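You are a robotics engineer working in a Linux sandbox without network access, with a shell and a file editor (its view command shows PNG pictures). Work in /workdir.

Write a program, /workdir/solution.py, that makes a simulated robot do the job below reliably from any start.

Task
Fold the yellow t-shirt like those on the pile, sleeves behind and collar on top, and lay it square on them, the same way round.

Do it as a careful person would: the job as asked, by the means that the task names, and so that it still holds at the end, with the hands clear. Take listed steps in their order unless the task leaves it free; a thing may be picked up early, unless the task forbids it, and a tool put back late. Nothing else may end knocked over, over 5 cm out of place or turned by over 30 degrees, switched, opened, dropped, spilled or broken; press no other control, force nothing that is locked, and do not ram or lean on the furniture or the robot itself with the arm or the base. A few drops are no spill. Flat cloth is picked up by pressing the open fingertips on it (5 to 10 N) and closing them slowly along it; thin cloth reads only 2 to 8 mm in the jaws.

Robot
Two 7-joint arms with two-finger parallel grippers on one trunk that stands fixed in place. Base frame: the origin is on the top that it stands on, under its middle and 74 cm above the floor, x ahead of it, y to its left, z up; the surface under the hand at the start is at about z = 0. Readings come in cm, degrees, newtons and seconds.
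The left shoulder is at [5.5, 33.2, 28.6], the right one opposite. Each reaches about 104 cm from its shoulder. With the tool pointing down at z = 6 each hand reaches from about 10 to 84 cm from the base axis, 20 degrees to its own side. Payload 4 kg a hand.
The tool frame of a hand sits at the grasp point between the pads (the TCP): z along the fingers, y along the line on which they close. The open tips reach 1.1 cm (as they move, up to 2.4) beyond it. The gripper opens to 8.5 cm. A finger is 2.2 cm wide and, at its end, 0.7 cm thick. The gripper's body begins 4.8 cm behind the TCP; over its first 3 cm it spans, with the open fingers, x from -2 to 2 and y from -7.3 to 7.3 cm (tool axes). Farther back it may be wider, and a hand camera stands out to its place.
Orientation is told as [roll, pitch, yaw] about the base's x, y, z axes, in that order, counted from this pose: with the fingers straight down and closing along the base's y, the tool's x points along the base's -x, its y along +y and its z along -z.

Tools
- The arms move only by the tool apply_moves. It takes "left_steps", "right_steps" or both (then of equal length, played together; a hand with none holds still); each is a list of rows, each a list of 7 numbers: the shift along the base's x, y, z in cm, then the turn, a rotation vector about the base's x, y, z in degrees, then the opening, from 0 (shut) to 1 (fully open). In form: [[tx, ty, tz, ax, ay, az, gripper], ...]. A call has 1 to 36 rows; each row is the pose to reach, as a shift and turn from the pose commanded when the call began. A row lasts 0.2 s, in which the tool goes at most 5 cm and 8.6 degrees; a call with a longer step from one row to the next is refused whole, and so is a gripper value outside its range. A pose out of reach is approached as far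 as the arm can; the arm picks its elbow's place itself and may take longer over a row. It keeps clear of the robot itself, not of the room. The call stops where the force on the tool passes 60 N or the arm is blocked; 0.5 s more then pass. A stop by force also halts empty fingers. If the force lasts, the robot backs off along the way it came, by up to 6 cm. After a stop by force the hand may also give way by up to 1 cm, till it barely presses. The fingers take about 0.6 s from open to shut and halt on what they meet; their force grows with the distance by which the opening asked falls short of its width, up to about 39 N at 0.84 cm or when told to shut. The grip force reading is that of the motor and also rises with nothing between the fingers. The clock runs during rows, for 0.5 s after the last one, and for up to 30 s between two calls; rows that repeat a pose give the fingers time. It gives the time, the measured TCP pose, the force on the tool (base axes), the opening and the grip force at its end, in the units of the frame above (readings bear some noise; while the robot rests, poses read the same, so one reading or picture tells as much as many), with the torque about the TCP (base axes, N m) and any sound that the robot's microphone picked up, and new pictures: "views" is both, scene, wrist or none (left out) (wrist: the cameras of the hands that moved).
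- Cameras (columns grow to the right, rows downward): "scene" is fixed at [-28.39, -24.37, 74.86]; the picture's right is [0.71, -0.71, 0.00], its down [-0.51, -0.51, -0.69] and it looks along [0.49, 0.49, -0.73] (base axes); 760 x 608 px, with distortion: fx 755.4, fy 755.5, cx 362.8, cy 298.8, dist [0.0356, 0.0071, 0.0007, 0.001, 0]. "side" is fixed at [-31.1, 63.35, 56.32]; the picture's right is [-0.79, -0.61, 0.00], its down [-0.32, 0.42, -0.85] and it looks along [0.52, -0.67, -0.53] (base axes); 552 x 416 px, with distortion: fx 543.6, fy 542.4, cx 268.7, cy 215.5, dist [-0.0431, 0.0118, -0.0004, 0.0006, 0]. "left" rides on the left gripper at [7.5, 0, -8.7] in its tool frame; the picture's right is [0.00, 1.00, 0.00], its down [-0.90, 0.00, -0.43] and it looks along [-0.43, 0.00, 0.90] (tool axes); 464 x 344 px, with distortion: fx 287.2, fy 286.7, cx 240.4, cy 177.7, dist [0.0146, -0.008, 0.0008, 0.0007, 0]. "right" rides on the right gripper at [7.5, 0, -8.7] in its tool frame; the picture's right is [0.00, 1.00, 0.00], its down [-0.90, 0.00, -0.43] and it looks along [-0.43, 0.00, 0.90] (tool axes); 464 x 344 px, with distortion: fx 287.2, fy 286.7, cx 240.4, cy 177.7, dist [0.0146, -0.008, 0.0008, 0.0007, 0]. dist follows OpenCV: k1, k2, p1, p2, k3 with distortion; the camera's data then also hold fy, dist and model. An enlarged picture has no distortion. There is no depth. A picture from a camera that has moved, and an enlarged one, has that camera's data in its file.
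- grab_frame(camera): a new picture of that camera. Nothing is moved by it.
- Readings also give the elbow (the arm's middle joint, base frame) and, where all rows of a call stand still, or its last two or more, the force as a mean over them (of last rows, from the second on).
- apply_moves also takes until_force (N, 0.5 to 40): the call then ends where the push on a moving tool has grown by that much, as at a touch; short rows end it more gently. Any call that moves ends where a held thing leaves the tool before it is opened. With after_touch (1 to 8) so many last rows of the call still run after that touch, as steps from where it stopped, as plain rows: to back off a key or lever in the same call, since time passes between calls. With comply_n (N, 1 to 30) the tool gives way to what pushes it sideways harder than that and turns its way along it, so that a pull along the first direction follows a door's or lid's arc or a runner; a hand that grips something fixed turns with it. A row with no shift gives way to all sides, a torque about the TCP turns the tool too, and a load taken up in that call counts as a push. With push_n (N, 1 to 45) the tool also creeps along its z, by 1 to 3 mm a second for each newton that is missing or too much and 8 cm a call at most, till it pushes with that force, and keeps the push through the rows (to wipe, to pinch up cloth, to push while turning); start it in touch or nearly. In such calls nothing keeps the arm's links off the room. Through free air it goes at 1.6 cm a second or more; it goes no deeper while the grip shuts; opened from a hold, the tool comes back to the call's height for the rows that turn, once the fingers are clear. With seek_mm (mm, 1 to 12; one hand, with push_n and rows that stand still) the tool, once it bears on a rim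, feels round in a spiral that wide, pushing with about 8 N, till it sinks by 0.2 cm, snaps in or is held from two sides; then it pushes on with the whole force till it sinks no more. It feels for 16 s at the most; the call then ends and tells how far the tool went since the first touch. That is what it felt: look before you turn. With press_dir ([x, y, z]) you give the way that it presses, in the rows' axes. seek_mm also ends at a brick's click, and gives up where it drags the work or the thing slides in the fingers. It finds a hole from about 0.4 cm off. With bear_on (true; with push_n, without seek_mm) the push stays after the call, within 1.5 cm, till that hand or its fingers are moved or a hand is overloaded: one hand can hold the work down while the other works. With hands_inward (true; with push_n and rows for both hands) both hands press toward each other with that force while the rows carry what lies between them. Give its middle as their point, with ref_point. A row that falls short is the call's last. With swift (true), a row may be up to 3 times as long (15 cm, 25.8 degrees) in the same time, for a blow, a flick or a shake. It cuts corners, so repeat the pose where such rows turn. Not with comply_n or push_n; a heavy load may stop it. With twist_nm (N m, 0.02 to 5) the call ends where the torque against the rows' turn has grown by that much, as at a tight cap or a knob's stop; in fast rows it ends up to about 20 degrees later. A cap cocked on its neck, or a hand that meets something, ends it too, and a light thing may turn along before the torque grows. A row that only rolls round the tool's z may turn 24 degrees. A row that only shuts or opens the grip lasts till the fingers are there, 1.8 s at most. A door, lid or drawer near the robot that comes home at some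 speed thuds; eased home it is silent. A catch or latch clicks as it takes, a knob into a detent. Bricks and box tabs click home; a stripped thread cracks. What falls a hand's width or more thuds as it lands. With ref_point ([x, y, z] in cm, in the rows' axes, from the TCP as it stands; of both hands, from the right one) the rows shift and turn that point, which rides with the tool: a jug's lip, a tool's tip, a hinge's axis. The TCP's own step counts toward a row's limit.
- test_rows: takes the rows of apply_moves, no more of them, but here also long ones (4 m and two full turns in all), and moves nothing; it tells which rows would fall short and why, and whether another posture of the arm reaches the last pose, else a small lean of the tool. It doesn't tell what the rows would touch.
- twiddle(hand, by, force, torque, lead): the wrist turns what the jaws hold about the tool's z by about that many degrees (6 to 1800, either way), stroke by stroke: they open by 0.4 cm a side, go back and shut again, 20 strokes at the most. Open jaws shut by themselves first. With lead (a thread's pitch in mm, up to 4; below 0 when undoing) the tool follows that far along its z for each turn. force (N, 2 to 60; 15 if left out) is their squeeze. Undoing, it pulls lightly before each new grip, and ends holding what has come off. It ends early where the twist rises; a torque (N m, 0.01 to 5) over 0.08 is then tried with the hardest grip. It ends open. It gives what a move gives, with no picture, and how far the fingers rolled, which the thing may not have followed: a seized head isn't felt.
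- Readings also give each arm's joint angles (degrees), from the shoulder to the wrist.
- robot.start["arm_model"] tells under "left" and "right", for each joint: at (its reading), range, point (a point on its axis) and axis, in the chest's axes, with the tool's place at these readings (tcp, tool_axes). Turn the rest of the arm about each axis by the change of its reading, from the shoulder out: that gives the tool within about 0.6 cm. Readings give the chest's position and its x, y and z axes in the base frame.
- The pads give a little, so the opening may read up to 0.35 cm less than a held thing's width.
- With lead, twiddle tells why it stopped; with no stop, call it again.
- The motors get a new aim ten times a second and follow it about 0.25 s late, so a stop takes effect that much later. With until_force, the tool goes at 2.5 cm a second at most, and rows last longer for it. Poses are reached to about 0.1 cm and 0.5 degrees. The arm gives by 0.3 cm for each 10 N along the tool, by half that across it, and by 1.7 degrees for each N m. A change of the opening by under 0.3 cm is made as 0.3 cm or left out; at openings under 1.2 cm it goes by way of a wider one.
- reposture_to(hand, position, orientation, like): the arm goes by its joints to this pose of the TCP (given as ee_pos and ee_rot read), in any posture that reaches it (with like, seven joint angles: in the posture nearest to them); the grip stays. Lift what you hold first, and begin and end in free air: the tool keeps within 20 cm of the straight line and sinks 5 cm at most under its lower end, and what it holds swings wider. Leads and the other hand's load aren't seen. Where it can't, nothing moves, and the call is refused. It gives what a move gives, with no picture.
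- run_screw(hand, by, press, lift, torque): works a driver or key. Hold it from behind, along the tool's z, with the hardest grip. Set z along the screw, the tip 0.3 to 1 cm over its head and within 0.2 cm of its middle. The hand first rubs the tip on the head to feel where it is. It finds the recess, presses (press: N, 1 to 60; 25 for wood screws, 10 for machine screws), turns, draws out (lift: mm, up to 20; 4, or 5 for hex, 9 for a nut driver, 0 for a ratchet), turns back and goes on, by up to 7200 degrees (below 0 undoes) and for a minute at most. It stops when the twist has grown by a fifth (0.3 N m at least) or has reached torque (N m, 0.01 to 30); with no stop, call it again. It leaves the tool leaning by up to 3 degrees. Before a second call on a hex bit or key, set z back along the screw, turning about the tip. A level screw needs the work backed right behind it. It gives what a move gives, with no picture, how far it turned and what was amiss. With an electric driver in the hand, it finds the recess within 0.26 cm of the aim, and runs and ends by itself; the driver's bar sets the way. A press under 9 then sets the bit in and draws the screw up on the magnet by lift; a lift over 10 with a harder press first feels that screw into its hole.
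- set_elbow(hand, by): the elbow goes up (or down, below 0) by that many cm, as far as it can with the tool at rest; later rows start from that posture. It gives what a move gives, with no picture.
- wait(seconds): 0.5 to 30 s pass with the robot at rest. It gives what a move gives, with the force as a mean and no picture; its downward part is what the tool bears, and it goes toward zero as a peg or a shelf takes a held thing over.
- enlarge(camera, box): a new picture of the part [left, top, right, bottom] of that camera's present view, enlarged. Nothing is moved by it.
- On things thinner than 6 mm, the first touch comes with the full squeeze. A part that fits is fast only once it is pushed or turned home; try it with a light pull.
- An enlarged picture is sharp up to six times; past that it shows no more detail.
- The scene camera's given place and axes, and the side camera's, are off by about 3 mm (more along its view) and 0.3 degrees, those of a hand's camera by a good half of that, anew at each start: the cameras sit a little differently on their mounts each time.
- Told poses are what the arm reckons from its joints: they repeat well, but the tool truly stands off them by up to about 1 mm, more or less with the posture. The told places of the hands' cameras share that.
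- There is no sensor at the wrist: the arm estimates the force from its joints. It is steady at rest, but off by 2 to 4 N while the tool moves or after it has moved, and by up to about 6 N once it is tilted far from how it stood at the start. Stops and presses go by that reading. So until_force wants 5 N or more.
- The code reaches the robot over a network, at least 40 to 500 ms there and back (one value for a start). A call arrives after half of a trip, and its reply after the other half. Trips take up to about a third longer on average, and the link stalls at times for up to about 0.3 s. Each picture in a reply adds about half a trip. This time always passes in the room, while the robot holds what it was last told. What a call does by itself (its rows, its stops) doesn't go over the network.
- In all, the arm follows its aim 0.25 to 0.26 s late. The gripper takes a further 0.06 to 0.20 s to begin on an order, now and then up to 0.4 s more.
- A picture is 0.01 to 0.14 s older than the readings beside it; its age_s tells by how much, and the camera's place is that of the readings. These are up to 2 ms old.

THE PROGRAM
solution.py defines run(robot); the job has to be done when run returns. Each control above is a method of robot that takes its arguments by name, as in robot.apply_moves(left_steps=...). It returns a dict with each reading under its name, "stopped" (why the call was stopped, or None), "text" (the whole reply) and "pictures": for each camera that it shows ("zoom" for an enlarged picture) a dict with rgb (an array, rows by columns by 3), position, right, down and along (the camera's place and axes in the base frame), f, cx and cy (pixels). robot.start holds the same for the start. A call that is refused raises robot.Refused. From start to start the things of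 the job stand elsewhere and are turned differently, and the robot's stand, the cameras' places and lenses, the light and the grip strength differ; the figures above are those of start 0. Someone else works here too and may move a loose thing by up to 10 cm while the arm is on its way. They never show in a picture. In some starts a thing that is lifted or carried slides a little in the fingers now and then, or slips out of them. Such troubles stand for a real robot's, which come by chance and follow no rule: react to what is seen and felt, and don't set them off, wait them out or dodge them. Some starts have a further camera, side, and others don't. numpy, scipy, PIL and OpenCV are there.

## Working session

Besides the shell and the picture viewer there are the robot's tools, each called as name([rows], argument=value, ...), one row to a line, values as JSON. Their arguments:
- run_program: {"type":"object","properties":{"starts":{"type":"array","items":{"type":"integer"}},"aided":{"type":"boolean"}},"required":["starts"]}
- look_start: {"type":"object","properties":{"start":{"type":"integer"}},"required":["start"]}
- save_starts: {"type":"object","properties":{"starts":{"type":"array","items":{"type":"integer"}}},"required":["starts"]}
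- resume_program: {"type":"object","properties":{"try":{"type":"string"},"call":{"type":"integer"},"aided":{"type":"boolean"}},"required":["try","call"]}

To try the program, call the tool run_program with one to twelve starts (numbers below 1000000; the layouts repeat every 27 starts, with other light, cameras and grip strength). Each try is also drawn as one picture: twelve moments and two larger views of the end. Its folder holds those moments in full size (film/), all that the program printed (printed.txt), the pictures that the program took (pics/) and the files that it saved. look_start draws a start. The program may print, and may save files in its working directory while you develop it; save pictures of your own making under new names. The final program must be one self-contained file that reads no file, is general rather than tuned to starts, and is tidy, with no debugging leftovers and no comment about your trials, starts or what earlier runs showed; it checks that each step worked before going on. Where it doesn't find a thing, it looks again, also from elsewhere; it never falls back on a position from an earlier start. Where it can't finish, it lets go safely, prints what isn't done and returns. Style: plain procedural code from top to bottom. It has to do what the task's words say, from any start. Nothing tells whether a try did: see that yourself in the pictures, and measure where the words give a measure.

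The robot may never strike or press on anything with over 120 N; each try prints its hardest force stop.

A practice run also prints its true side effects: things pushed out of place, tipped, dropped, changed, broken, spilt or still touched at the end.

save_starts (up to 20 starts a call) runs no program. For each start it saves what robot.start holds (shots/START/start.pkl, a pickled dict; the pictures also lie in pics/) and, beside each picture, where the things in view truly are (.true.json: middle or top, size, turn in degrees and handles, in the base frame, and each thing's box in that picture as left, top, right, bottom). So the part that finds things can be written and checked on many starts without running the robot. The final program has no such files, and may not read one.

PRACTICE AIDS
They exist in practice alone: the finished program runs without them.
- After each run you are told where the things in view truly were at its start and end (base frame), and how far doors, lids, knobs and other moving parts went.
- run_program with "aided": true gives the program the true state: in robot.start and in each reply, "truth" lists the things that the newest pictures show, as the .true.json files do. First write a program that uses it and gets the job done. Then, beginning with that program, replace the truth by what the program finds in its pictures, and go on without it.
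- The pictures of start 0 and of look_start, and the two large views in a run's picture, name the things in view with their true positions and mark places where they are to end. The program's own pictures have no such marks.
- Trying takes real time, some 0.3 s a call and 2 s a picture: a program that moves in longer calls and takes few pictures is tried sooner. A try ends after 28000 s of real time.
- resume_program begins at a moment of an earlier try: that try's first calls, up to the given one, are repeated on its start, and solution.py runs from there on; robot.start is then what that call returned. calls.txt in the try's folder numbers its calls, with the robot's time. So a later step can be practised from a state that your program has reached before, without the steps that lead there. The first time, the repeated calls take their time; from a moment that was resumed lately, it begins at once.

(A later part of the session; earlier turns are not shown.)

```bash
cd /workdir; cat dev/see.py
```

```text
from arm import *

# ---------------------------------------------------------------- finding the room and the pile

MAP = 90                               # half the side of the room's map, which has cells of 1 cm
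CELL = 0.2                             # side of a cell in close views


def top_view(picture, centre, half, cell, height=0.0):
    """A picture as if seen from straight above: the cells' places, their colours and which of them it shows."""
    steps = np.arange(-half, half, cell)
    places = np.stack(np.meshgrid(steps, steps, indexing="ij"), -1) + centre
    pixels = project(picture, at_height(places, height(places) if callable(height) else height))[0].astype(np.float32)
    smooth = cv2.GaussianBlur(picture["rgb"].astype(np.float32), (0, 0), max(0.7, 1.6 * cell))
    return places, cv2.remap(smooth, pixels, None, cv2.INTER_LINEAR) + 2, cv2.remap(picture["clear"], pixels, None, cv2.INTER_NEAREST) > 0


def blueness(colours):
    """About 0.5 for grey, less for warm colours and least for yellow."""
    return colours[..., 2] / (colours[..., 0] + colours[..., 1])


def disc(radius):
    return np.hypot(*np.ogrid[-int(radius):int(radius) + 1, -int(radius):int(radius) + 1]) <= radius


def largest_blob(mask):
    labels, count = ndimage.label(mask)
    return ndimage.binary_fill_holes(labels == np.bincount(labels.ravel())[1:].argmax() + 1) if count else mask


def grey_cells(places, colours, shown):
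    """The cells that have the colour of the table round the robot's foot."""
    near = shown & (np.linalg.norm(places, axis=-1) < 35)
    if near.sum() < 100:
        return np.zeros_like(shown)
    light, blue = colours.sum(-1), blueness(colours)
    return shown & (blue > 0.82 * np.percentile(blue[near], 85)) & (light > 0.35 * np.percentile(light[near], 70))


def find_wall(pictures, lead):
    """Normal and distance of the wall, from the dark line where the table meets it; None if no line leads the others enough."""
    normals = toward(np.arange(0, 360, 1.5))
    votes = np.zeros((len(normals), 2 * MAP))
    for picture in pictures:
        places, colours, shown = top_view(picture, (0, 0), MAP, 0.5)
        dip = cv2.morphologyEx(np.log(colours.sum(-1)), cv2.MORPH_BLACKHAT, disc(7).astype(np.uint8))
        line = ndimage.binary_erosion(grey_cells(places, colours, shown), disc(5)) & (dip > 0.05)
        for row, distances in zip(votes, normals @ places[line].T):
            row += np.histogram(distances, 2 * MAP, (0, MAP), weights=np.minimum(dip[line], 0.25))[0]
    votes = ndimage.uniform_filter1d(votes, 3)
    votes[:, :50] = 0
    way, distance = np.unravel_index(votes.argmax(), votes.shape)
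    now['dbg'] = (votes.max(), votes[normals @ normals[way] < 0.98].max())  # DEBUG
    return (normals[way], distance / 2) if votes.max() > lead * votes[normals @ normals[way] < 0.98].max() else None


def map_table(pictures):
    """Note how far each cell lies inside the free table top; gives maps of how yellow and how light things on it are, and the largest blind spot."""
    table, yellow, light, views = np.zeros((4, 2 * MAP, 2 * MAP))
    for picture in pictures:
        places, colours, shown = top_view(picture, (0, 0), MAP, 1.0)
        normals, distances = room["walls"]
        before = (places @ normals.T < distances).all(-1)
        grey, cloth = grey_cells(places, colours, shown) & before, shown & (blueness(colours) < 0.27)
        level = np.log(colours.sum(-1))
        floor = ndimage.minimum_filter(np.where(ndimage.binary_erosion(grey, disc(2)), ndimage.median_filter(level, 7), 99), 27)
        light += np.where(grey, np.clip(level - ndimage.maximum_filter(np.where(grey, floor, 0), 27), 0, 0.35), 0)
        table += grey
        yellow += cloth * (0.35 - blueness(colours))
        views += shown
    views_or_one = np.maximum(views, 1)
    yellow, light = ndimage.gaussian_filter(yellow / views_or_one, 4), ndimage.gaussian_filter(light / views_or_one, 5)
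    apart, nearest = ndimage.distance_transform_edt(views == 0, return_indices=True)
    top = (table > 0.7 * views)[tuple(nearest)] & (apart < 12) & before
    top = largest_blob(ndimage.binary_opening(top, disc(2)))
    top = largest_blob(ndimage.binary_closing(top | (yellow > 0.4 * yellow.max()), disc(5))) & before
    free = ndimage.distance_transform_edt(top) - ndimage.distance_transform_edt(~top)
    for *middle, _, radius in room["posts"][room["posts"][:, 2] < 5]:
        free = np.minimum(free, np.linalg.norm(places - middle, axis=-1) - radius + 0.5)
    room["free"] = free
    return yellow * (free > 0), light * (free > 4), places[largest_blob(before & (apart > 2) & (np.linalg.norm(places, axis=-1) < 55))]


def free_around(points):
    """How far points of the table lie from its edges and from the robot's feet."""
    return ndimage.map_coordinates(room["free"], np.moveaxis(np.asarray(points) + MAP, -1, 0), order=1, cval=-MAP)


def peak_of(chart):
    return np.array(np.unravel_index(chart.argmax(), chart.shape)) - float(MAP)


def pile_outline(picture, centre, height):
    """Middle, collar direction and size of the light top of the pile, or None if it doesn't show whole."""
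    places, colours, shown = top_view(picture, centre, 28, CELL, height)
    level = np.log(np.minimum(colours.sum(-1), 3.6 * colours[..., 2])).astype(np.float32)        # yellow counts as dark
    seamless = cv2.morphologyEx(level, cv2.MORPH_CLOSE, disc(4).astype(np.uint8))
    near = shown & (np.linalg.norm(places - centre, axis=-1) < 13)
    if near.sum() * CELL ** 2 < 300:
        return None
    white = np.percentile(seamless[near], 80)
    core = largest_blob(ndimage.binary_opening(shown & (seamless > white - 0.12), disc(8)))
    if not 150 < core.sum() * CELL ** 2 < 600:
        return None
    middle, ways, outs = places[core].mean(0), toward(np.arange(360)), np.arange(5, 14, 0.1)
    for _ in range(2):                 # the sides are four lines, square to each other, at which the brightness falls
        lines = middle + outs[:, None, None, None] * ways + np.arange(-6, 6.1, 0.5)[:, None, None] * across(ways)
        bright, seen = (ndimage.map_coordinates(chart, np.moveaxis(lines - places[0, 0], -1, 0) / CELL, order=1).mean(1)
                        for chart in (np.maximum(seamless, white - 0.45), shown.astype(float)))
        fall = -ndimage.gaussian_filter1d(bright, 2, axis=0, order=1) * (seen > 0.8)
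        sides = ndimage.uniform_filter1d(fall.max(0).reshape(4, 90).sum(0), 3, mode="wrap").argmax() + np.arange(0, 360, 90)
        reach = outs[fall.argmax(0)[sides]]
        middle = middle + reach @ ways[sides] / 2
    inside = np.abs((places - middle) @ ways[sides].T).max(-1) < reach.mean() - 1
    seams = inside & (seamless - level > np.percentile((seamless - level)[inside], 97))
    collar = ways[sides] @ (np.median(places[seams], axis=0) - middle)
    way, size = ways[sides[collar.argmax()]], np.roll(reach[:2] + reach[2:], collar.argmax())
    now['dbg'] = (inside, seams, fall.max(0)[np.roll(sides, -collar.argmax())], collar.max())  # DEBUG
    if collar.max() < 3 or fall.max(0)[sides].min() < 0.004:
        return None
    return {"middle": middle + 0.35 * way, "way": way, "size": size + (1.6, 1.1)}        # rounded edges and the collar's tips lie beyond the lines


# ---------------------------------------------------------------- finding the shirt

def bare_around(points):
    """How far the bare table reaches round these places."""
    return np.minimum(free_around(points), off_pile(points))


def ground(points, margin=0.0):
    """Height of what cloth at these places lies on."""
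    return (off_pile(points) < margin) * room["pile"]["top"]


def grey_in(picture):
    """The blueness that grey things have in a picture."""
    colours = picture["rgb"][picture["clear"] > 0] + 2.0
    blue = blueness(colours[colours.sum(-1) > 0.7 * np.percentile(colours.sum(-1), 80)])
    return np.clip(np.median(blue[blue > 0.85 * np.percentile(blue, 90)]), 0.45, 0.65)


def yellow_cells(pictures, centre, half, height):
    """Places, which of them show the shirt's colour, and which show at all; the first picture of a place counts."""
    blue, margin = np.nan, 12 * (off_pile(centre) < -3)
    for picture in pictures:
        places, colours, shown = top_view(picture, centre, half, CELL, lambda places: ground(places, margin) + height)
        blue = np.where(shown & np.isnan(blue), blueness(colours) / grey_in(picture), blue)
    sure = (blue < 0.44) & (free_around(places) > -6)
    return places, (blue < 0.59) & ndimage.binary_dilation(sure, disc(3)), ~np.isnan(blue)


def shirt_in(pictures, centre, height):
    """The shirt's area, outline and print as points, and the parts of its outline that may be hidden; None if it doesn't show."""
    places, cloth, shown = yellow_cells(pictures, centre, 44, height)
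    blob = largest_blob(ndimage.binary_opening(ndimage.binary_closing(cloth, disc(2)), disc(2)))
    if blob.sum() * CELL ** 2 < 60:
        return None
    contour = max(cv2.findContours(blob.astype(np.uint8), cv2.RETR_EXTERNAL, cv2.CHAIN_APPROX_NONE)[0], key=len)[:, 0]
    return {"area": places[blob], "outline": evenly(places[contour[:, 1], contour[:, 0]]), "height": height,
            "print": places[blob & ~cloth & shown],
            "hidden": places[ndimage.binary_dilation(blob, disc(1)) & ~blob & ~shown & (free_around(places) > 1.5)]}


def evenly(outline):
    """A closed outline, smoothed, anticlockwise and with four points to the cm."""
    outline = ndimage.gaussian_filter1d(outline, 1.5, axis=0, mode="wrap")
    if (across(outline) * np.roll(outline, -1, 0)).sum() < 0:
        outline = outline[::-1]
    closed = np.r_[outline, outline[:1]]
    along = np.r_[0, np.linalg.norm(np.diff(closed, axis=0), axis=1).cumsum()]
    return np.stack([np.interp(np.arange(0, along[-1], 0.25), along, closed[:, i]) for i in (0, 1)], 1)


def has_moved(shirt, picture, centre):
    """Whether a close picture shows the shirt elsewhere than it was."""
    places, cloth, shown = yellow_cells([picture], centre, 9, shirt["height"])
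    light = top_view(picture, centre, 9, CELL, lambda places: ground(places) + shirt["height"])[1].sum(-1)
    inside = np.zeros(cloth.shape, np.uint8)
    cv2.fillPoly(inside, [((shirt["outline"] - places[0, 0]) / CELL)[:, ::-1].round().astype(np.int32)], 1)
    gained = cloth & ~ndimage.binary_dilation(inside, disc(12))
    lost = shown & ~cloth & ndimage.binary_erosion(inside, disc(9), border_value=1) & (light > 0.7 * np.median(light))
    note('moved?', [], gained.sum() * CELL ** 2, lost.sum() * CELL ** 2, shown.sum() * CELL ** 2)
    return (gained.sum() + lost.sum()) * CELL ** 2 > 12 + len(shirt["print"]) * CELL ** 2


def farthest(points, origin):
    return points[np.linalg.norm(points - origin, axis=1).argmax()]


def sleeves_in_heap(shirt):
    """Pinches and closing directions for the sleeves of a crumpled shirt, the one that goes left first; None if no cuff shows."""
    outline, area = shirt["outline"], shirt["area"]
    best = (-NEVER, None)
    for count in range(24, 44):        # a cuff shows as a straight edge between two square corners
        ends = np.roll(outline, -count, 0)
        inward = across(unit(ends - outline))
        bulge = np.ptp([((np.roll(outline, -k, 0) - outline) * inward).sum(1) for k in range(2, count - 1)], axis=0)
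        squareness = np.minimum((unit(np.roll(outline, 5, 0) - outline) * inward).sum(1), (unit(np.roll(ends, -5, 0) - ends) * inward).sum(1))
        score = squareness - 1.5 * bulge
        i = score.argmax()
        best = max(best, (score[i], np.array([outline[i], ends[i]]), inward[i]), key=lambda found: found[0])
    score, cuff, inward = best
    now['cuff'] = round(score, 2)  # DEBUG
    if score < 0.35:
        return None
    middle = cuff.mean(0)
    core = area[cKDTree(outline).query(area)[0] > 2.0]        # leaves out narrow tips, such as the collar's
    lobe = farthest(core, middle)
    collar = farthest(outline[np.linalg.norm(outline - lobe, axis=1) > 5], middle)
    leftward = across(unit(lobe - middle))
    collar_side = np.sign((collar - lobe) @ leftward)
    corner = cuff[(collar_side * cuff @ leftward).argmax()]
    pinches = [lobe + 1.4 * unit(lobe - middle), corner + 0.5 * unit(middle - corner)]
    closings = [heading(leftward), heading(inward)]
    return np.array(pinches)[::int(collar_side)], np.array(closings)[::int(collar_side)]


def spot(frame, along, aside):
    """A place on the table, from a frame: the middle of the hem and the way to the collar."""
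    origin, way = frame
    return origin + np.asarray(along, float)[..., None] * way + np.asarray(aside, float)[..., None] * across(way)


def within(frame, points):
    """Places as their distances along and aside in a frame."""
    origin, way = frame
    return (points - origin) @ way, (points - origin) @ across(way)


def extents(values, keys, rows):
    """The highest and the lowest of the values whose keys lie near each of the rows."""
    near = [values[np.abs(keys - row) < max(0.6, np.abs(keys - row).min() + 0.3)] for row in np.atleast_1d(rows)]
    return np.array([(part.max(), part.min()) for part in near])


def ends_at(shirt, frame, asides):
    """Where the shirt ends toward the collar and toward the hem, at these distances aside."""
    return extents(*within(frame, shirt["area"]), asides)


def edges_at(shirt, frame, alongs):
    """Where the shirt ends to the left and to the right, at these distances along."""
    return extents(*within(frame, shirt["area"])[::-1], alongs)


def frame_of(shirt):
    """The frame that the shirt's straight edges give, with about the expected way."""
    chords, angle = np.roll(shirt["outline"], -20, 0) - shirt["outline"], heading(shirt["way"])
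    for width in (25, 15, 10, 10):
        off = (heading(chords) - angle + 45) % 90 - 45
        angle += np.average(off, weights=np.exp(-(off / width) ** 2))
    frame = (shirt["area"].mean(0), toward(angle))
    foot = np.median(ends_at(shirt, frame, np.arange(-5, 6))[:, 1])
    return spot(frame, foot, np.median(edges_at(shirt, frame, foot + np.arange(3, 14)), axis=0).mean()), frame[1]


def neck_of(shirt, frame):
    """The middle between the two tips of the collar, or None if they don't show."""
    hull = shirt["outline"][np.sort(cv2.convexHull(shirt["outline"].astype(np.float32), returnPoints=False)[:, 0])]
    middles, widths = (hull + np.roll(hull, 1, 0)) / 2, np.linalg.norm(hull - np.roll(hull, 1, 0), axis=1)
    along, aside = within(frame, middles)
    fits = (along > 28) & (np.abs(aside) < 4.5) & (widths > 6.5) & (widths < 13)
    return middles[fits][along[fits].argmax()] if fits.any() else None
```

```bash
cd /workdir; cat dev/plans.py
```

```text
from see import *

# ---------------------------------------------------------------- the grips of each step

LENGTH = 38.5                          # of the spread shirt, from hem to collar
SHOULDER = 35.8                        # from the hem to the shoulder, 9 cm from the middle
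BODY = 14.0                            # half its width
SPAN = 22.0                            # half its width over the sleeves
SLEEVE_LINE = 26.0                     # from the hem to where the shirt doubles over when it hangs by its sleeves
FOLD_AT = np.array([9.0, 8.0])         # from the middle to a side fold, at the sleeve and at the hem
SIDES = np.array([1, -1])              # left and right, looking toward the collar


def can_pinch(points):
    """Whether places lie far enough from the edges of the pile and the table for a pinch."""
    return (np.abs(off_pile(points) - 0.5) > 3) & (free_around(points) > 2)


def over_pile(path):
    """A path that is raised where it begins on the pile or passes it."""
    path[0, 2] += ground(path[0, :2])
    path[1:, 2] = np.maximum(path[1:, 2], 0.8 + room["pile"]["top"] * np.clip((5.2 - off_pile(path[1:, :2])) / 2.5, 0, 1))
    return path


def arc(start, end, height, last):
    angles = np.linspace(0, np.pi, 7)
    return over_pile(at_height(start + (end - start) * (1 - np.cos(angles))[:, None] / 2, 0.1 + last * angles / np.pi + height * np.sin(angles)))


def lay_choices(frame, tips, closings):
    """Hang the shirt up by its sleeves, then draw it out on the table with its hem at the frame."""
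    def grip(side, tip, closing, ahead, span):
        places = spot(frame, ahead + np.array([-1.5, -2.5, 10.5, 24.5]), side * np.array([span, span, SPAN, SPAN]))
        places = np.r_[tip + np.array([0, 0.2, 0.5])[:, None] * (places[0] - side * 4 * across(frame[1]) - tip), places]
        return {"path": over_pile(at_height(places, [0.1, 9, 20, 33, 27.5, 14, 1.6])), "closing": closing, "fussy": 3, "pause": 3}

    return [(toll, [grip(*each, ahead, span) for each in zip(SIDES, tips, closings)])
            for toll, ahead, span in ((0, 0, SPAN), (8, 0, SPAN - 2.5), (14, 3, SPAN), (22, 3, SPAN - 2.5))]


def spread_choices(shirt, frame, drag):
    """Swing the hem over, so that the collar part falls open, and draw it back."""
    reach = min(np.median(ends_at(shirt, frame, np.arange(-12, 13, 2))[:, 0]), SLEEVE_LINE + 1)
    corners, choices = np.median(edges_at(shirt, frame, np.arange(2, 6)), axis=0), []
    for toll, insets, swing, short in ((0, (2, 2), 114, 0), (4, (2, 2), 103, 0), (5, (4.5, 4.5), 114, 0), (9, (4.5, 4.5), 103, 0),
                                       (18, (3, 7), 100, 0), (18, (7, 3), 100, 0), (28, (6, 6), 95, 3)):
        angles, asides = np.radians(np.linspace(0, swing, 6)[1:]), corners - insets * SIDES
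        along = np.r_[0, reach - 1.2 - (reach - 3.8) * np.cos(angles), reach - 1.2, np.array([15, 3.5, -3, -5]) + np.array([0.5, 0.8, 1, 1]) * (6 - drag + short)]
        heights = np.r_[0.1, (reach - 3.8) * np.sin(angles), reach + 2, reach + 0.7, 13, 4.5, 0.8]
        choices.append((toll, [{"path": over_pile(at_height(pinch + along[:, None] * frame[1], heights)), "closing": heading(frame[1]), "wipe": -2 * frame[1]}
                               for pinch in spot(frame, ends_at(shirt, frame, asides)[:, 1] + 0.6, asides)]))
    return choices


def pull_choices(shirt, frame, length):
    """Draw the shoulders or, with a length below 0, the hem along the table, to take out pleats and tucks."""
    way, choices = np.sign(length) * frame[1], []
    shifts = np.array([0.2, 0.7, abs(length) + 0.2, abs(length) + 1.2])[:, None] * way
    for toll, aside in zip((0, 6, 6), (9, 12, 7) if length > 0 else (12, 9, 7)):
        edges = spot(frame, ends_at(shirt, frame, aside * SIDES)[:, int(length < 0)], aside * SIDES)
        choices.append((toll, [{"path": over_pile(at_height(edge - way + shifts, [0.1, 2.5, 2.8, 0.8])), "closing": heading(way), "wipe": 1.5 * way, "fussy": 8}
                               for edge in edges]))
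    return choices


def side_choices(shirt, frame, side, widths):
    """Turn over the sleeve and the hem's corner, whichever lie beyond the folds at the given distances from the middle; no choices if neither does."""
    along, aside = within(frame, shirt["area"])
    edges = np.array([(side * aside[part]).max() for part in (along > 15, along < 12)])
    needed = np.flatnonzero(edges - widths > 2.4)
    inner = shirt["area"][(cKDTree(shirt["outline"]).query(shirt["area"])[0] > 0.5) & can_pinch(shirt["area"])]
    along, aside = within(frame, inner)
    aside, inward, choices = side * aside, -side * across(frame[1]), []
    for toll, sleeve_in, corner_up in ((0, 0, 0), (8, 2.5, 0), (8, 0, 3.5), (18, 4.5, 3.5), (25, 0, 7)) if len(needed) else ():
        sleeve = (along > 15) & (aside < aside[along > 15].max() - sleeve_in + 0.01)
        sleeve &= aside > aside[sleeve].max() - 0.8
        sleeve = np.flatnonzero(sleeve)[np.argsort(along[sleeve])[sleeve.sum() // 2]]
        corner = np.where(along < 12, aside - 0.8 * np.abs(along - 1.6 - corner_up), -NEVER).argmax()
        toll += 4 * max(edges[1] - 1.5 - aside[corner], 0) + max(along[corner] - 3 - corner_up, 0)
        pinches, travels = inner[[sleeve, corner]], np.maximum(2 * (aside[[sleeve, corner]] - widths - 1.1), 3)
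        choices.append((toll, [{"path": arc(pinches[k], pinches[k] + travels[k] * inward, 0.45 * travels[k] + 0.3, (1.3, 0.8)[k]),
                                "closing": heading(inward), "wipe": 3.5 * inward} for k in needed]))
    return choices


def half_choices(shirt, frame):
    """Turn the hem over onto the shoulders."""
    edges = edges_at(shirt, frame, [1.5, 2.5]).mean(0)
    offsets = SIDES * max(np.ptp(edges) / 2 - 2.2, 6)
    pinches = spot(frame, ends_at(shirt, frame, edges.mean() + offsets)[:, 1] + 1, edges.mean() + offsets)
    ends = spot(frame, LENGTH - 7, np.median(edges_at(shirt, frame, np.arange(24, 33)), axis=0).mean() + 1.03 * offsets)
    return [(0, [{"path": arc(pinch, end, 15.5, 1.5), "closing": heading(frame[1]), "wipe": 3.5 * frame[1]} for pinch, end in zip(pinches, ends)])]


def pile_grips(way, pinches, offsets, end, turn_over):
    """Lift the folded shirt by the edge from which it reaches along `way`, and lay that edge at the frame `end`."""
    spin = wrapped(heading(-end[1] if turn_over else end[1]) - heading(way))
    middle = np.mean(pinches - offsets[:, None] * across(way), axis=0) + 15 * way
    shares = np.linspace(0, 1, 3 + int(max(np.linalg.norm(spot(end, 23, 0) - middle) / 8, abs(spin) / 25)))
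    top, base, grips = room["pile"]["top"], ground(middle - 6 * way), []
    for pinch, offset in zip(pinches, offsets):
        lift = at_height(pinch + np.array([0, 5, 12])[:, None] * way, base + np.array([0.3, 11, 19]))
        flight = middle + shares[:, None] * (spot(end, 23, 0) - middle) + offset * across(toward(heading(way) + spin * shares))
        landing = at_height(spot(end, [22.5, 18, 12, 7.3, 3.9], -offset if turn_over else offset), top + np.array([18.4, 16, 12, 7, 1.3]))
        grips.append({"path": np.r_[lift, at_height(flight, top + 24), landing], "closing": heading(way), "opening": 0.5,
                      "spin": spin * np.r_[0, 0, 0, shares, np.ones(5)], "wipe": -3 * end[1], "pause": len(shares) + 2})
    return grips


def easiest(choices, limit=NEVER / 2):
    """Of several sets of grips, each with a toll, the cost and the plan of the one that costs least."""
    best = (NEVER, None)
    for toll, grips in choices:
        cost, plan = plan_grips(grips, min(best[0], limit) - toll)
        best = min(best, (cost + toll, plan), key=lambda pair: pair[0])
    return best


# ---------------------------------------------------------------- choosing where to work

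def chart_reach():
    """Note for each hand how well it can work at each place, on the table and above it."""
    steps = np.arange(-MAP, MAP, 3.0)
    places = np.stack(np.meshgrid(steps, steps, [0.0, 15.0, 30.0], indexing="ij"), -1)
    leans = np.r_[[(0, 0)], 15 * toward(np.arange(0, 360, 90)), 30 * toward(np.arange(0, 360, 60))]
    for hand in HANDS:
        outward = places - now[hand]["model"]["shoulder"]
        reach = now[hand]["reach"] = np.full(places.shape[:-1], 20.0)
        usable = (free_around(places[..., :2]) > -9) & (np.linalg.norm(outward, axis=-1) < 100)
        for lean in leans:
            toll = (lean ** 2).sum() / 200
            open_cells = usable & (reach > toll + 1)
            tool = leaning(lean, heading(outward[open_cells])[:, None, None] + np.array([90, 180, 270]))
            tcp = places[open_cells][:, None, None] - tip_length(0) * tool[..., 2]
            joints, miss = postures_for(hand, tcp, tool, np.array([[0], [-50], [50]]))
            cost = posture_cost(hand, joints, miss, balls(hand, joints)).min((1, 2))
            reach[open_cells] = np.minimum(reach[open_cells], cost + toll)
        reach += 3 * ndimage.distance_transform_edt(reach >= 20, sampling=(1, 1, 5))


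def rough_cost(paths):
    """A quick guess at what two hands' paths (..., hand, point, xyz) cost, whichever hand takes which."""
    cells = np.moveaxis((paths + (MAP, MAP, 0)) / (3, 3, 15), -1, 0)
    reach = np.array([ndimage.map_coordinates(now[hand]["reach"], cells, order=1, mode="nearest") for hand in HANDS])
    left, right = (reach.max(-1) + reach.mean(-1)) / 2
    shoulders = [now[hand]["model"]["shoulder"][:2] for hand in HANDS]
    costs = []
    for first, second in ((0, 1), (1, 0)):
        tips = paths[..., first, :, :2], paths[..., second, :, :2]
        apart = unit(unit(shoulders[0] - tips[0]) - unit(shoulders[1] - tips[1]))
        crossed = (1 - (apart * unit(tips[0] - tips[1])).sum(-1)).max(-1)
        costs.append(left[..., first] + right[..., second] + 8 * crossed)
    return np.minimum(*costs)


def moved(points, poses, pivot):
    """Points after they were turned about a pivot and brought to poses (x, y, turn); heights stay."""
    ways = toward(poses[..., 2]).reshape(poses.shape[:-1] + (1,) * (points.ndim - 1) + (2,))
    offsets = points[..., :2] - pivot
    places = poses[..., :2].reshape(ways.shape) + offsets[..., :1] * ways + offsets[..., 1:] * across(ways)
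    return places if points.shape[-1] == 2 else at_height(places, points[..., 2])


def best_pose(poses, guesses, true_cost, tries):
    """The best of the poses with the lowest guessed costs; the neighbours of poor ones are passed over, and a good one ends the search early."""
    best, guesses = (NEVER, None), guesses.copy()
    for tried in range(tries):
        i = guesses.argmin()
        if guesses[i] >= NEVER or tried > 8 + best[0] ** 2 / 50:
            break
        cost = true_cost(poses[i], best[0])
        best = min(best, (cost, poses[i]), key=lambda pair: pair[0])
        apart = np.linalg.norm(poses[:, :2] - poses[i, :2], axis=1) + np.abs(wrapped(poses[:, 2] - poses[i, 2])) / 3 + np.abs(poses[:, 3:] - poses[i, 3:]).sum(1)
        guesses += (6 if cost > best[0] + 5 or cost >= NEVER else 1.5) * np.exp(-(apart / 7) ** 2)
        guesses[i] = NEVER
    return best


def usual_shirt(frame, length, half):
    """The shirt as it should lie in a frame, folded to a length and a half width."""
    along, aside = np.meshgrid(np.arange(0, length, 0.4), np.arange(-SPAN, SPAN, 0.4))
    widths = np.minimum(np.interp(along[0], [21, 23.5, 30, 34, LENGTH], [BODY, 18.5, SPAN, 12, 4]), half)
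    rim = np.r_[np.c_[along[0], widths], np.c_[along[0], -widths][::-1], np.c_[np.zeros(60), np.linspace(-widths[0], widths[0], 60)]]
    return {"area": spot(frame, along, aside)[np.abs(aside) < widths], "outline": spot(frame, *rim.T)}


def usual_steps(frame, drag):
    """The choices of grips for all steps on the table, for a shirt that is laid `drag` ahead of the frame and spread into it."""
    laid = (spot(frame, drag, 0), frame[1])
    return [spread_choices(usual_shirt(laid, SLEEVE_LINE, SPAN), laid, drag),
            lay_choices(laid, spot(laid, 7, SIDES * 10), [heading(frame[1])] * 2)[:2],
            half_choices(usual_shirt(frame, LENGTH, FOLD_AT.mean()), frame),
            *(side_choices(usual_shirt(frame, LENGTH, SPAN), frame, side, FOLD_AT) for side in SIDES)]


def choose_frame():
    """Where and which way round the shirt can be spread and folded with both hands: its frames when laid and when spread."""
    steps = np.arange(-75.0, 76, 2)
    poses = np.stack(np.meshgrid(steps, steps, np.arange(0.0, 360, 7.5), [6.0, 9.5]), -1).reshape(-1, 4)        # x, y, turn and drag
    poses = poses[bare_around(poses[:, :2]) > 9]
    pivot = np.array([LENGTH / 2, 0])
    strip, flanks, sleeves, shoulders = (np.array([(along, side * aside) for along, aside in half for side in SIDES]) for half in (
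        [(along, 9) for along in range(0, 41, 4)] + [(0, 2), (LENGTH + 2, 2)], [(along, BODY) for along in range(0, 35, 4)],
        [(23, 18), (27, 21), (31, 22), (34, 18)], [(LENGTH - 1, 3), (SHOULDER, 8), (34, 13), (32, 18)]))

    def frame_at(pose, ahead=0):
        return moved(np.array([ahead, 0]), pose, pivot), toward(pose[2])

    def squeeze(poses):
        core, edge, tips, fall = (moved(part, poses, pivot) for part in (strip, flanks, sleeves, shoulders))
        fall = fall + (poses[..., 3:] * toward(poses[..., 2]))[..., None, :]
        return sum(weight * (np.maximum(lack, 0) ** power).sum(-1) for weight, lack, power in (
            (1, 3 - bare_around(core), 2), (1, 2.5 - free_around(edge), 2), (0.5, 2 - free_around(tips), 2), (0.4, 1 - bare_around(fall), 2),
            (2, 3 - off_pile(edge), 1), (1, 3.5 - off_pile(tips), 1))) + (poses[..., 3] - 6) / 2

    def true_cost(pose, limit):
        cost = squeeze(pose)
        for choices in sorted(usual_steps(frame_at(pose), pose[3]), key=lambda choices: -rough_cost(paths_of(choices[0][1]))):
            cost += easiest(choices, min(limit + 5 - cost, 95))[0] if cost < NEVER else 0
        now['dbg'].append((pose, cost))  # DEBUG
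        return cost

    poses = poses[np.argsort(squeeze(poses))[:20000]]
    guesses = squeeze(poses)
    for drag in np.unique(poses[:, 3]):
        alike = poses[poses[:, 3] == drag]
        guesses[poses[:, 3] == drag] += sum(rough_cost(moved(paths_of(choices[0][1]), alike - (0, 0, alike[0, 2], 0), alike[0, :2]))
                                            for choices in usual_steps(frame_at(alike[0]), drag))
    now['dbg'] = []; now['guess'] = (poses, guesses, squeeze)  # DEBUG
    cost, pose = best_pose(poses, guesses, true_cost, 200)
    if cost >= NEVER:
        raise Trouble("there is no room to spread the shirt")
    return frame_at(pose, pose[3]), frame_at(pose)


def slid(shirt, pose):
    """The shirt as it would lie with its middle at a pose."""
    pivot = shirt["area"].mean(0)
    return dict(shirt, way=toward(heading(shirt["way"]) + pose[2]), **{part: moved(shirt[part], pose, pivot) for part in ("area", "outline")})


def plan_slide(shirt, choices_of, fixed_end):
    """Poses (x, y, turn) through which to slide the shirt, to one where its grips can be done; None if there is none."""
    pivot = shirt["area"].mean(0)
    steps, turns = np.arange(-70.0, 71, 2), np.arange(-195.0, 196, 15)
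    poses = np.stack(np.meshgrid(steps + pivot[0] % 2, steps + pivot[1] % 2, turns, indexing="ij"), -1)
    start = np.linalg.norm(poses - (*pivot, 0), axis=-1).argmin()
    cells, poses = np.arange(poses[..., 0].size).reshape(poses.shape[:-1]), poses.reshape(-1, 3)
    spare = bare_around(poses[:, :2])
    spare[spare > 3] = bare_around(moved(shirt["outline"][::10], poses[spare > 3], pivot)).min(-1)
    spare[bare_around(poses[:, :2]) <= 3] = -9
    press = np.moveaxis(at_height(poses[:, :2] + MAP, 0) / 3, -1, 0)
    reach = np.min([ndimage.map_coordinates(now[hand]["reach"], press, order=1, mode="nearest") for hand in HANDS], axis=0)
    toll = 1 + np.maximum(2.5 - spare, 0) ** 3 / 3 + reach / 4
    rows, columns, lengths = [], [], []
    for step in ((1, 0, 0), (0, 1, 0), (1, 1, 0), (1, -1, 0), (0, 0, 1), (1, 0, 1), (1, 0, -1), (0, 1, 1), (0, 1, -1)):
        rows.append(cells[1:-1, 1:-1, 1:-1].ravel())
        columns.append(np.roll(cells, step, (0, 1, 2))[1:-1, 1:-1, 1:-1].ravel())
        lengths.append(np.linalg.norm(step) * (toll[rows[-1]] + toll[columns[-1]]))
    graph = sparse.csr_matrix((np.concatenate(lengths), (np.concatenate(rows), np.concatenate(columns))), (cells.size,) * 2)
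    effort, before = sparse.csgraph.dijkstra(graph, False, start, return_predecessors=True)
    effort = effort / 25 + 2 * np.maximum(2 - spare, 0) ** 2
    goals = np.flatnonzero(effort < effort.min() + 30)
    paths = paths_of(choices_of(shirt)[0][1])
    if fixed_end:
        pinches = moved(paths[:, :1], poses[goals], pivot)
        ends = np.broadcast_to(paths[:, -1:], pinches.shape)
        twist = wrapped(heading(np.diff(pinches, axis=1)) - heading(np.diff(ends, axis=1)))[:, 0, 0]
        effort[goals] += (twist / 50) ** 2 + np.linalg.norm((pinches - ends).mean(1)[:, 0], axis=1) / 7
        guesses = rough_cost(np.concatenate([pinches, ends], 2))
    else:
        guesses = rough_cost(moved(paths, poses[goals], pivot))

    def true_cost(pose, limit):
        cost = effort[np.abs(poses - pose).sum(1).argmin()]
        return cost + easiest(choices_of(slid(shirt, pose)), min(limit + 5 - cost, 80))[0]

    cost, goal = best_pose(poses[goals], effort[goals] + guesses, true_cost, 45)
    if cost >= NEVER:
        return None
    route = [np.abs(poses - goal).sum(1).argmin()]
    while route[-1] != start:
        route.append(before[route[-1]])
    note('slide plan', [], round(cost, 1), round(effort[route[0]], 1), poses[route[-1]].round(), goal.round(), spare[route].min().round(1))
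    route = ndimage.uniform_filter1d(poses[route[::-1]], 3, axis=0, mode="nearest")
    return np.r_[[poses[start]], route[2:-2:2], [goal]]
```

```bash
cd /workdir; cat dev/job.py
```

```text
from plans import *

# ---------------------------------------------------------------- looking

def ring(centre, radius, height=0.0):
    return at_height(centre + np.r_[[(0, 0)], radius * toward(np.arange(0, 360, 45))], height)


def survey():
    """Look all round for the wall and the table's edges; gives the rough places of the shirt and the pile."""
    robot, own = now["robot"], []
    first = [seen_by(camera, robot.start) for camera in robot.start["pictures"]]
    set_fingers(HANDS, AJAR)
    body = np.concatenate([room["posts"]] + [np.c_[balls(hand, joints_now(hand)), RADII] for hand in HANDS])
    normals = toward(np.arange(0, 360, 22.5))
    room["walls"] = (normals, (body[:, :2] @ normals.T + body[:, 3:]).max(0) + 4)    # till the wall is known, the arms stay drawn in
    for ways, lead in (((45, 315, 225, 135), 2.5), ((90, 0, 270, 180), 1.2)):
        for way in ways:
            own += look_at(at_height([far * toward(way + aside) for far in (15, 30, 45, 60) for aside in range(-40, 41, 20)], 0), 66, 0.1)
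        wall = find_wall(first + own, lead)
        if wall:
            break
    else:
        raise Trouble("the wall behind the table doesn't show")
    room["walls"] = (wall[0][None], np.array([wall[1]]))
    note('wall', [], round(heading(wall[0])), wall[1], np.round(now['dbg']))
    yellow, light, blind = map_table(own)
    for _ in range(3):
        note('survey', [], len(blind), blind.mean(0).round() if len(blind) else 0, peak_of(yellow), peak_of(light))
        if len(blind) > 120:
            own += look_at(at_height(blind[::len(blind) // 20], 0), 55, 0.2)
            yellow, light, blind = map_table(own)
    return peak_of(yellow), peak_of(light)


def find_pile(guess):
    """Measure the pile from a picture and, the first time, its height by touch."""
    used, top = [], room.get("pile", {}).get("top")
    for radius in (15, 15, 24, 32):
        pictures = look_at(ring(guess, radius, 3), min(2.4 * radius, 55), used=used)
        used += pictures
        pile = pictures and pile_outline(pictures[0], guess, (top or 4) - 0.9)
        if pile and top is None:
            room["pile"] = dict(pile, top=4)
            top = press_on({"path": at_height([pile["middle"]] * 2, [6, 4]), "closing": heading(pile["way"]), "press": 0.8, "fussy": 1}, 5)
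            pile = pile_outline(pictures[0], pile["middle"], top - 0.9)
        if pile and np.linalg.norm(pile["middle"] - guess) < radius - 9:
            room["pile"] = dict(pile, top=top)
            note('pile', [], pile['middle'].round(1), round(heading(pile['way']), 1), pile['size'].round(1), round(top, 2), now.get('Wh'))
            return
        guess = pile["middle"] if pile else guess
    raise Trouble("the pile doesn't show")


def find_shirt(expected, way, height, used=()):
    """The shirt as it lies now, looked for round the expected points and then farther afield; `way` is about that of its collar."""
    used, centre = list(used), (expected.min(0) + expected.max(0)) / 2
    for attempt in range(5):
        rim = expected[(expected @ toward(np.arange(0, 360, 30)).T).argmax(0)]
        rim = rim + (3 + 2 * attempt) * unit(rim - centre)
        targets = at_height(np.r_[rim, (rim + centre) / 2], 0)
        distance = 14 + 1.4 * np.linalg.norm(rim - centre, axis=1).max()
        pictures = look_at(targets, distance, used=used)
        shirt = pictures and shirt_in(pictures, centre, height)
        if shirt and 25 < len(shirt["hidden"]) and np.linalg.norm(shirt["area"].mean(0) - centre) < 8:
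            pictures += look_at(np.r_[targets, at_height(shirt["hidden"][::len(shirt["hidden"]) // 24], 0)], distance, used=used + pictures)
            shirt = shirt_in(pictures, centre, height)
        used += pictures
        if shirt:
            slant = np.linalg.norm(pictures[0]["position"][:2] - shirt["area"].mean(0)) / pictures[0]["position"][2]
            note('shirt', [], len(pictures), shirt['area'].mean(0).round(1), round(len(shirt['area']) * CELL ** 2), 'hidden', len(shirt['hidden']), 'slant', round(slant, 2))
            if (len(shirt["hidden"]) <= 25 + 25 * attempt) and slant < 0.5 + 0.15 * attempt:
                keep('look', dict(shirt, way=way, pictures=pictures))  # DEBUG
                return dict(shirt, way=way, pictures=used)
            expected = shirt["outline"]
            centre = (expected.min(0) + expected.max(0)) / 2
        else:
            expected = centre + (expected - centre) * 1.4
    raise Trouble("the shirt doesn't show whole")


# ---------------------------------------------------------------- handling cloth

def pinch_and_path(grip):
    """The goals that bring the open fingers down on a grip, and those along its path, with its pause for the cloth to hang still."""
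    down = [fingertips_at(grip["path"][0] + z * UP, grip["tools"][0], grip.get("opening", AJAR)) for z in (3, 1.2, 0)]
    return down, [fingertips_at(tip, tool, grip.get("press", 0)) for k, (tip, tool) in enumerate(zip(grip["path"], grip["tools"]))
                  for _ in range(6 if k == grip.get("pause") else 1)]


def approach(choices):
    """Bring the hands over the easiest of the choices of grips that the arms get through; gives the plan."""
    for attempt in range(5):
        cost, plan = easiest(choices)
        note('plan', [], round(cost, 1), {h: (np.round(p['path'][0], 1).tolist(), np.round(p['tools'][0][:, 2], 2).tolist(), round(heading(p['tools'][0][:, 1]) - p['closing']) % 180) for h, p in (plan or {}).items()})
        if plan is None:
            raise Trouble("the hands can't reach")
        goals = {hand: grip["joints"] for hand, grip in plan.items()}
        if len(plan) == 1:
            (hand, grip), = plan.items()
            goals[OTHER[hand]] = out_of_the_way(OTHER[hand], grip["bodies"])
        if take_postures(goals):
            if shortfall({hand: sum(pinch_and_path(grip), []) for hand, grip in plan.items()}) < 0.5 + attempt:
                return plan
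            now["missed"] += [grip["joints"] for grip in plan.values()]
            tried = [id(grip["path"]) for grip in plan.values()]
            choices = [(toll + 15 * (id(grips[0]["path"]) in tried), grips) for toll, grips in choices]
    raise Trouble("the arms find no way to the shirt")


def follow(legs, speed):
    """Move through the goals and tell how many were passed; one goal that an arm just can't reach is left out."""
    done, count = 0, len(next(iter(legs.values())))
    for left_out in (1, 0):
        if done == count or move({hand: leg[done:] for hand, leg in legs.items()}, speed):
            return count
        done += sum(np.linalg.norm([goal[0] - aim_now(hand)[0] for goal in leg[done:]], axis=1) for hand, leg in legs.items()).argmin()
        if now["reply"]["stopped"]:
            break
        done += left_out
    return done


def withdraw(wipes):
    """Open the hands a little, stroke the pinched cloth flat by the given shifts, and lift them clear."""
    legs = {}
    for hand, wipe in wipes.items():
        tcp, tool = aim_now(hand)
        opening, end = max(AJAR, now[hand]["opening"]), tcp + at_height(wipe, 0.6)
        legs[hand] = [(tcp, tool, opening), (tcp + at_height(0.6 * wipe, 0.1), tool, opening), (end, tool, opening),
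                      (end + 2 * UP, tool, opening), (end + max(HOVER + 3.5 - end[2], 6) * UP, tool, AJAR)]
    follow(legs, 3)


def holding(hands):
    return all(0.06 < now["reply"][hand + "_opening"] < 1.6 for hand in hands)


def carry(choices, shirt):
    """Pinch the shirt, take it along the grips' paths and let go; tells whether that was done. What slips on the way is put back."""
    if time.time() - now['t0'] > 4200: raise Trouble('too slow')  # DEBUG
    plan = approach(choices)
    hand = next(iter(plan))
    if shirt and has_moved(shirt, seen_by(hand, now["robot"].grab_frame(camera=hand)), plan[hand]["path"][0, :2]):
        return False
    legs = {hand: pinch_and_path(grip)[1] for hand, grip in plan.items()}
    move({hand: pinch_and_path(grip)[0] for hand, grip in plan.items()}, 2.5)
    move({hand: [(aim_now(hand)[0] + 0.08 * UP, aim_now(hand)[1], 0)] for hand in plan})
    count = len(legs[hand]) - 1
    done = follow({hand: leg[1:] for hand, leg in legs.items()}, 3.5) if holding(plan) else 0
    if count - 2 <= done < count:
        done += follow({hand: leg[done + 1:] for hand, leg in legs.items()}, 3.5)
    if 0 < done < count:
        follow({hand: leg[done:0:-1] + [(leg[0][0] + UP, *leg[0][1:])] for hand, leg in legs.items()}, 3.5)
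    withdraw({hand: grip["wipe"] if "wipe" in grip and done == count else np.zeros(2) for hand, grip in plan.items()})
    note('carried', [], done == count, done, count)
    return done == count


def press_on(grip, force):
    """Set the open fingertips down on something and, along the grip's path, slide it; gives the height of the touch."""
    (hand, grip), = approach([(0, [grip])]).items()
    start, tool, opening = grip["path"][0], grip["tools"][0], grip["press"]
    move({hand: [fingertips_at(at_height(start[:2], 6.5), tool, opening)]})
    table_level = fingertips_at(at_height(start[:2], 0), tool, opening)
    move({hand: [table_level]}, 1, until_force=force)
    height = now["reply"][hand + "_ee_pos"][2] - table_level[0][2]
    if np.ptp(grip["path"][:, :2], axis=0).any() or np.any(grip.get("spin", 0)):
        follow({hand: [fingertips_at(at_height(tip[:2], height - 0.05), tool, opening) for tip, tool in zip(grip["path"][1:], grip["tools"][1:])]}, 2.5)
    withdraw({hand: np.zeros(2)})
    return height


def within_reach(shirt, choices_of, fixed_end=False):
    """Slide the shirt, if need be, to where both hands can do its grips; gives the shirt as it then lies."""
    for attempt in range(6):
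        cost = easiest(choices_of(shirt))[0]
        note('reach', [], round(cost, 1))
        if cost < 16 + 12 * attempt:
            break
        route = plan_slide(shirt, choices_of, fixed_end)
        if route is None or np.abs(route[-1] - route[0]).max() < 1:
            break
        for count in range(len(route), 1, -1):
            grip = {"path": at_height(route[:count, :2], 1.0), "spin": route[:count, 2], "closing": 0, "press": 0.8, "fussy": 1}
            if plan_grips([grip])[0] < 15 + 2 * count:
                break
        press_on(grip, 7)
        shirt = slid(shirt, route[count - 1])
        shirt = find_shirt(shirt["outline"], shirt["way"], shirt["height"])
    return shirt


# ---------------------------------------------------------------- the steps

def patch(frame, low, high, half):
    return spot(frame, [low, low, high, high], np.array([-1, 1, 1, -1]) * half)


def size_of(shirt):
    along, aside = within(frame_of(shirt), shirt["area"])
    return np.percentile(along, 99.9), np.ptp(np.percentile(aside, (0.1, 99.9)))


def sleeve_tips(shirt, frame):
    """The middles of the outermost ends to the left and to the right."""
    aside = within(frame, shirt["area"])[1]
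    return np.array([shirt["area"][side * aside > (side * aside).max() - 1.6].mean(0) for side in SIDES])


def lay_out(shirt, frame):
    """Take the shirt by its sleeves and lay it out face down; its collar part is then still doubled over."""
    def choices_of(shirt):
        sleeves = sleeves_in_heap(shirt) if size_of(shirt)[1] < 1.5 * SPAN else None
        return lay_choices(frame, *sleeves or (sleeve_tips(shirt, frame_of(shirt)), [heading(shirt["way"]) + 90] * 2))

    for _ in range(4):
        if size_of(shirt)[1] < 1.5 * SPAN and sleeves_in_heap(shirt) is None:
            shirt = find_shirt(shirt["outline"], shirt["way"], shirt["height"], shirt["pictures"])
        shirt = within_reach(shirt, choices_of, fixed_end=True)
        note('=== lay', [], now.get('cuff'))
        held = carry(choices_of(shirt), shirt)
        shirt = find_shirt(np.r_[patch(frame, 0, SLEEVE_LINE, BODY), patch(frame, 26, 29, SPAN)] if held else shirt["outline"], frame[1], 0.5)
        length, width = size_of(shirt)
        note('laid', [], round(length, 1), round(width, 1), 'print', round(len(shirt['print']) * CELL ** 2), np.round(within(frame, frame_of(shirt)[0]), 1))
        if width > 1.75 * SPAN and length > SLEEVE_LINE - 4:
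            return shirt
    raise Trouble("the shirt isn't laid out")


def spread(shirt, place):
    """Open the doubled collar part."""
    for _ in range(3):
        frame = frame_of(shirt)
        drag = np.clip(within(place, frame[0])[0], 5.5, 11)
        note('=== spread', [], np.round(within(place, frame[0]), 1), round(wrapped(heading(frame[1]) - heading(place[1]))))
        carry(spread_choices(shirt, frame, drag), shirt)
        shirt = find_shirt(np.r_[patch(frame, -drag, LENGTH - drag, BODY), patch(frame, 22 - drag, 32 - drag, SPAN)], frame[1], 0.4)
        if np.median(ends_at(shirt, frame_of(shirt), np.arange(-12, 13, 2))[:, 0]) > SLEEVE_LINE + 3:
            return shirt
    raise Trouble("the shirt isn't spread")


def shoulders_lack(shirt):
    """By how much the shirt is too short at its two shoulders."""
    return SHOULDER - ends_at(shirt, frame_of(shirt), 9 * SIDES)[:, 0]


def is_tucked(shirt):
    return neck_of(shirt, frame_of(shirt)) is None or bool(shoulders_lack(shirt).max() > 2.5)


def smooth(shirt, place):
    """Pull out pleats and tucks, which show in the outline, by drawing the shirt to and fro about its place."""
    for attempt in range(4):
        frame, lack = frame_of(shirt), shoulders_lack(shirt).mean()
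        ahead = within(place, frame[0])[0]
        note('spread size', [], np.round(size_of(shirt), 1), shoulders_lack(shirt).round(1), neck_of(shirt, frame) is not None, 'ahead', round(ahead, 1))
        lengths = [-6] * bool(is_tucked(shirt) and ahead > -2) + [max(lack + 1.2, -ahead)] * bool(lack > 1 + attempt / 2 or ahead < -2.5)
        lengths = [length for length in lengths if easiest(pull_choices(shirt, frame, length), 30 + 10 * max(lack, 1))[1]]
        if not lengths:
            break
        note('=== pull', [], round(lengths[0], 1))
        carry(pull_choices(shirt, frame, lengths[0]), shirt)
        shirt = find_shirt(np.r_[shirt["outline"], shirt["outline"] + lengths[0] * frame[1]], frame[1], 0.4)
    return shirt


def flatten(shirt, laid, place):
    """Lay the crumpled shirt out flat and face down, once more if it doesn't come smooth."""
    for _ in range(2):
        shirt = smooth(spread(lay_out(shirt, laid), place), place)
        note('flat size', [], np.round(size_of(shirt), 1), shoulders_lack(shirt).round(1), is_tucked(shirt))
        if not is_tucked(shirt):
            break
    if shoulders_lack(shirt).mean() > 4 or len(shirt["print"]) * CELL ** 2 > 25:
        raise Trouble("the shirt doesn't lie smooth and face down")
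    return shirt


def middle_line(shirt, side, half):
    """The frame through the middles of hem and collar; the hem's is `half` in from the edge opposite to the side."""
    frame = frame_of(shirt)
    edge = np.median(edges_at(shirt, frame, np.arange(2, 9))[:, int(side > 0)])
    frame = (spot(frame, 0, edge + side * half), frame[1])
    neck = neck_of(shirt, frame)
    note('neck', [], neck is not None and np.round(within(frame, neck), 1))
    return frame if neck is None else (frame[0], unit(neck - frame[0]))


def fold_sides(shirt):
    """Fold each side in, with its sleeve; where the hands can't do that together, they do it one after the other."""
    widths, half = FOLD_AT, np.ptp(np.median(edges_at(shirt, frame_of(shirt), np.arange(2, 9)), axis=0)) / 2
    for side in SIDES[np.argsort(off_pile(sleeve_tips(shirt, frame_of(shirt))))]:
        for attempt in range(4):
            frame = middle_line(shirt, side, half)
            reached = side * edges_at(shirt, frame, np.arange(2, 33, 2))[:, int(side < 0)]
            choices = side_choices(shirt, frame, side, widths)
            if attempt: note('reached', [], reached.round(1))  # DEBUG
            if not choices:
                break
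            if attempt == 3:
                raise Trouble("a side isn't folded in")
            note('=== side', [], side, np.round(widths, 1), len(choices[0][1]))
            if easiest(choices, 80)[1]:
                held = carry(choices, shirt)
            else:
                held = all(carry([(toll, grips[k:k + 1]) for toll, grips in choices], shirt if k == 0 else None) for k in range(len(choices[0][1])))
            shirt = find_shirt(shirt["outline"][side * within(frame, shirt["outline"])[1] < (11 if held else SPAN + 5)], frame[1], 0.6)
        half = np.median(reached[:4])
        widths = FOLD_AT + np.clip(FOLD_AT - [np.median(reached[9:]), half], -2, 2) / 2
    return shirt


def fold_in_half(shirt):
    """Fold the hem up to the shoulders."""
    for _ in range(3):
        shirt = within_reach(shirt, lambda shirt: half_choices(shirt, frame_of(shirt)))
        frame = frame_of(shirt)
        note('=== half', [], np.round(size_of(shirt), 1), np.ptp(edges_at(shirt, frame, np.arange(2, 33, 3)), axis=1).round(1))
        held = carry(half_choices(shirt, frame), shirt)
        shirt = find_shirt(patch(frame, LENGTH / 2 - 1 if held else 0, LENGTH + 1, 10), frame[1], 1.2)
        note('stack', [], np.round(size_of(shirt), 1))
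        if size_of(shirt)[0] < 0.7 * LENGTH:
            return shirt
    raise Trouble("the shirt isn't folded in half")


def misfit(shirt):
    """How far the shirt reaches beyond the pile at the collar, at the foot, to the left and to the right, and by how many degrees it is turned."""
    pile = room["pile"]
    along, aside = within((pile["middle"], pile["way"]), shirt["area"])
    beyond = np.percentile([along, -along, aside, -aside], 99.5, axis=1) - np.repeat(pile["size"], 2) / 2
    return beyond, wrapped(heading(frame_of(shirt)[1]) - heading(pile["way"]))


def put_on_pile(shirt):
    """Turn the folded shirt face up onto the pile, and lay it anew while it isn't square on it."""
    def choices_of(shirt):
        frame, pile, length = frame_of(shirt), room["pile"], np.clip(size_of(shirt)[0], 18, 21)
        turn_over = off_pile(shirt["area"].mean(0)) > 0
        middle = (pile["middle"] + shift, pile["way"])
        edges = edges_at(shirt, frame, [2, 3, 4]).mean(0)
        asides = edges.mean() + SIDES * max(np.ptp(edges) / 2 - 2.2, 6)
        pinches = spot(frame, ends_at(shirt, frame, asides)[:, 1] + 1, asides)
        return [(0, pile_grips(frame[1], pinches, 1.03 * asides, (spot(middle, -length / 2, 0), pile["way"]), turn_over))]

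    shift, layings = np.zeros(2), 0
    for _ in range(5):
        if off_pile(shirt["area"].mean(0)) > 0:
            shirt = within_reach(shirt, choices_of, fixed_end=True)
            find_pile(room["pile"]["middle"])
        elif easiest(choices_of(shirt))[1] is None:
            break
        note('=== transfer', [], np.round(size_of(shirt), 1))
        held, pile = carry(choices_of(shirt), shirt), room["pile"]
        shirt = find_shirt(ring(pile["middle"], 13)[:, :2] if held else shirt["outline"], pile["way"] if held else shirt["way"], 1.0)
        if off_pile(shirt["area"].mean(0)) < 0:
            beyond, askew = misfit(shirt)
            note('RESULT', [], beyond.round(1), round(askew), np.round(size_of(shirt), 1))
            offset = spot((0, pile["way"]), beyond[0] - beyond[1], beyond[2] - beyond[3]) / 2
            if np.abs(beyond).max() < 1.9 and np.abs(beyond[::2] + beyond[1::2]).max() < 2.5 and abs(askew) < 6:
                return
            layings += held
            if layings == 2 or np.linalg.norm(offset) < 0.5 and abs(askew) < 3:
                break
            shift = shift - 0.7 * held * offset
    raise Trouble("the folded shirt isn't square on the pile")


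def let_go():
    """Open the hands and lift those that are low."""
    for hand in HANDS:
        if aim_now(hand)[0][2] < HOVER or now[hand]["opening"] < AJAR:
            withdraw({hand: np.zeros(2)})


def run(robot):
    now.update(robot=robot, reply=robot.start)
    read_arms(robot.start)
    try:
        heap, pile = survey()
        find_pile(pile)
        chart_reach()
        #FINAL laid, place = choose_frame()
        laid, place = cached_frame(choose_frame)  # DEBUG
        note('place', [], spot(place, LENGTH / 2, 0).round(), round(heading(place[1])), round(within(place, laid[0])[0], 1), [round(easiest(g)[0]) for g in usual_steps(place, within(place, laid[0])[0])])
        shirt = find_shirt(ring(heap, 12)[:, :2], place[1], 1.2)
        shirt = flatten(shirt, laid, place)
        shirt = fold_sides(shirt)
        shirt = fold_in_half(shirt)
        put_on_pile(shirt)
    except (Trouble, robot.Refused) as trouble:
        let_go()
        print("Not done:", trouble)
        note('TROUBLE', [], trouble)
    except Exception:  # DEBUG
        note('CRASH', [], traceback.format_exc()[-900:])  # DEBUG
```

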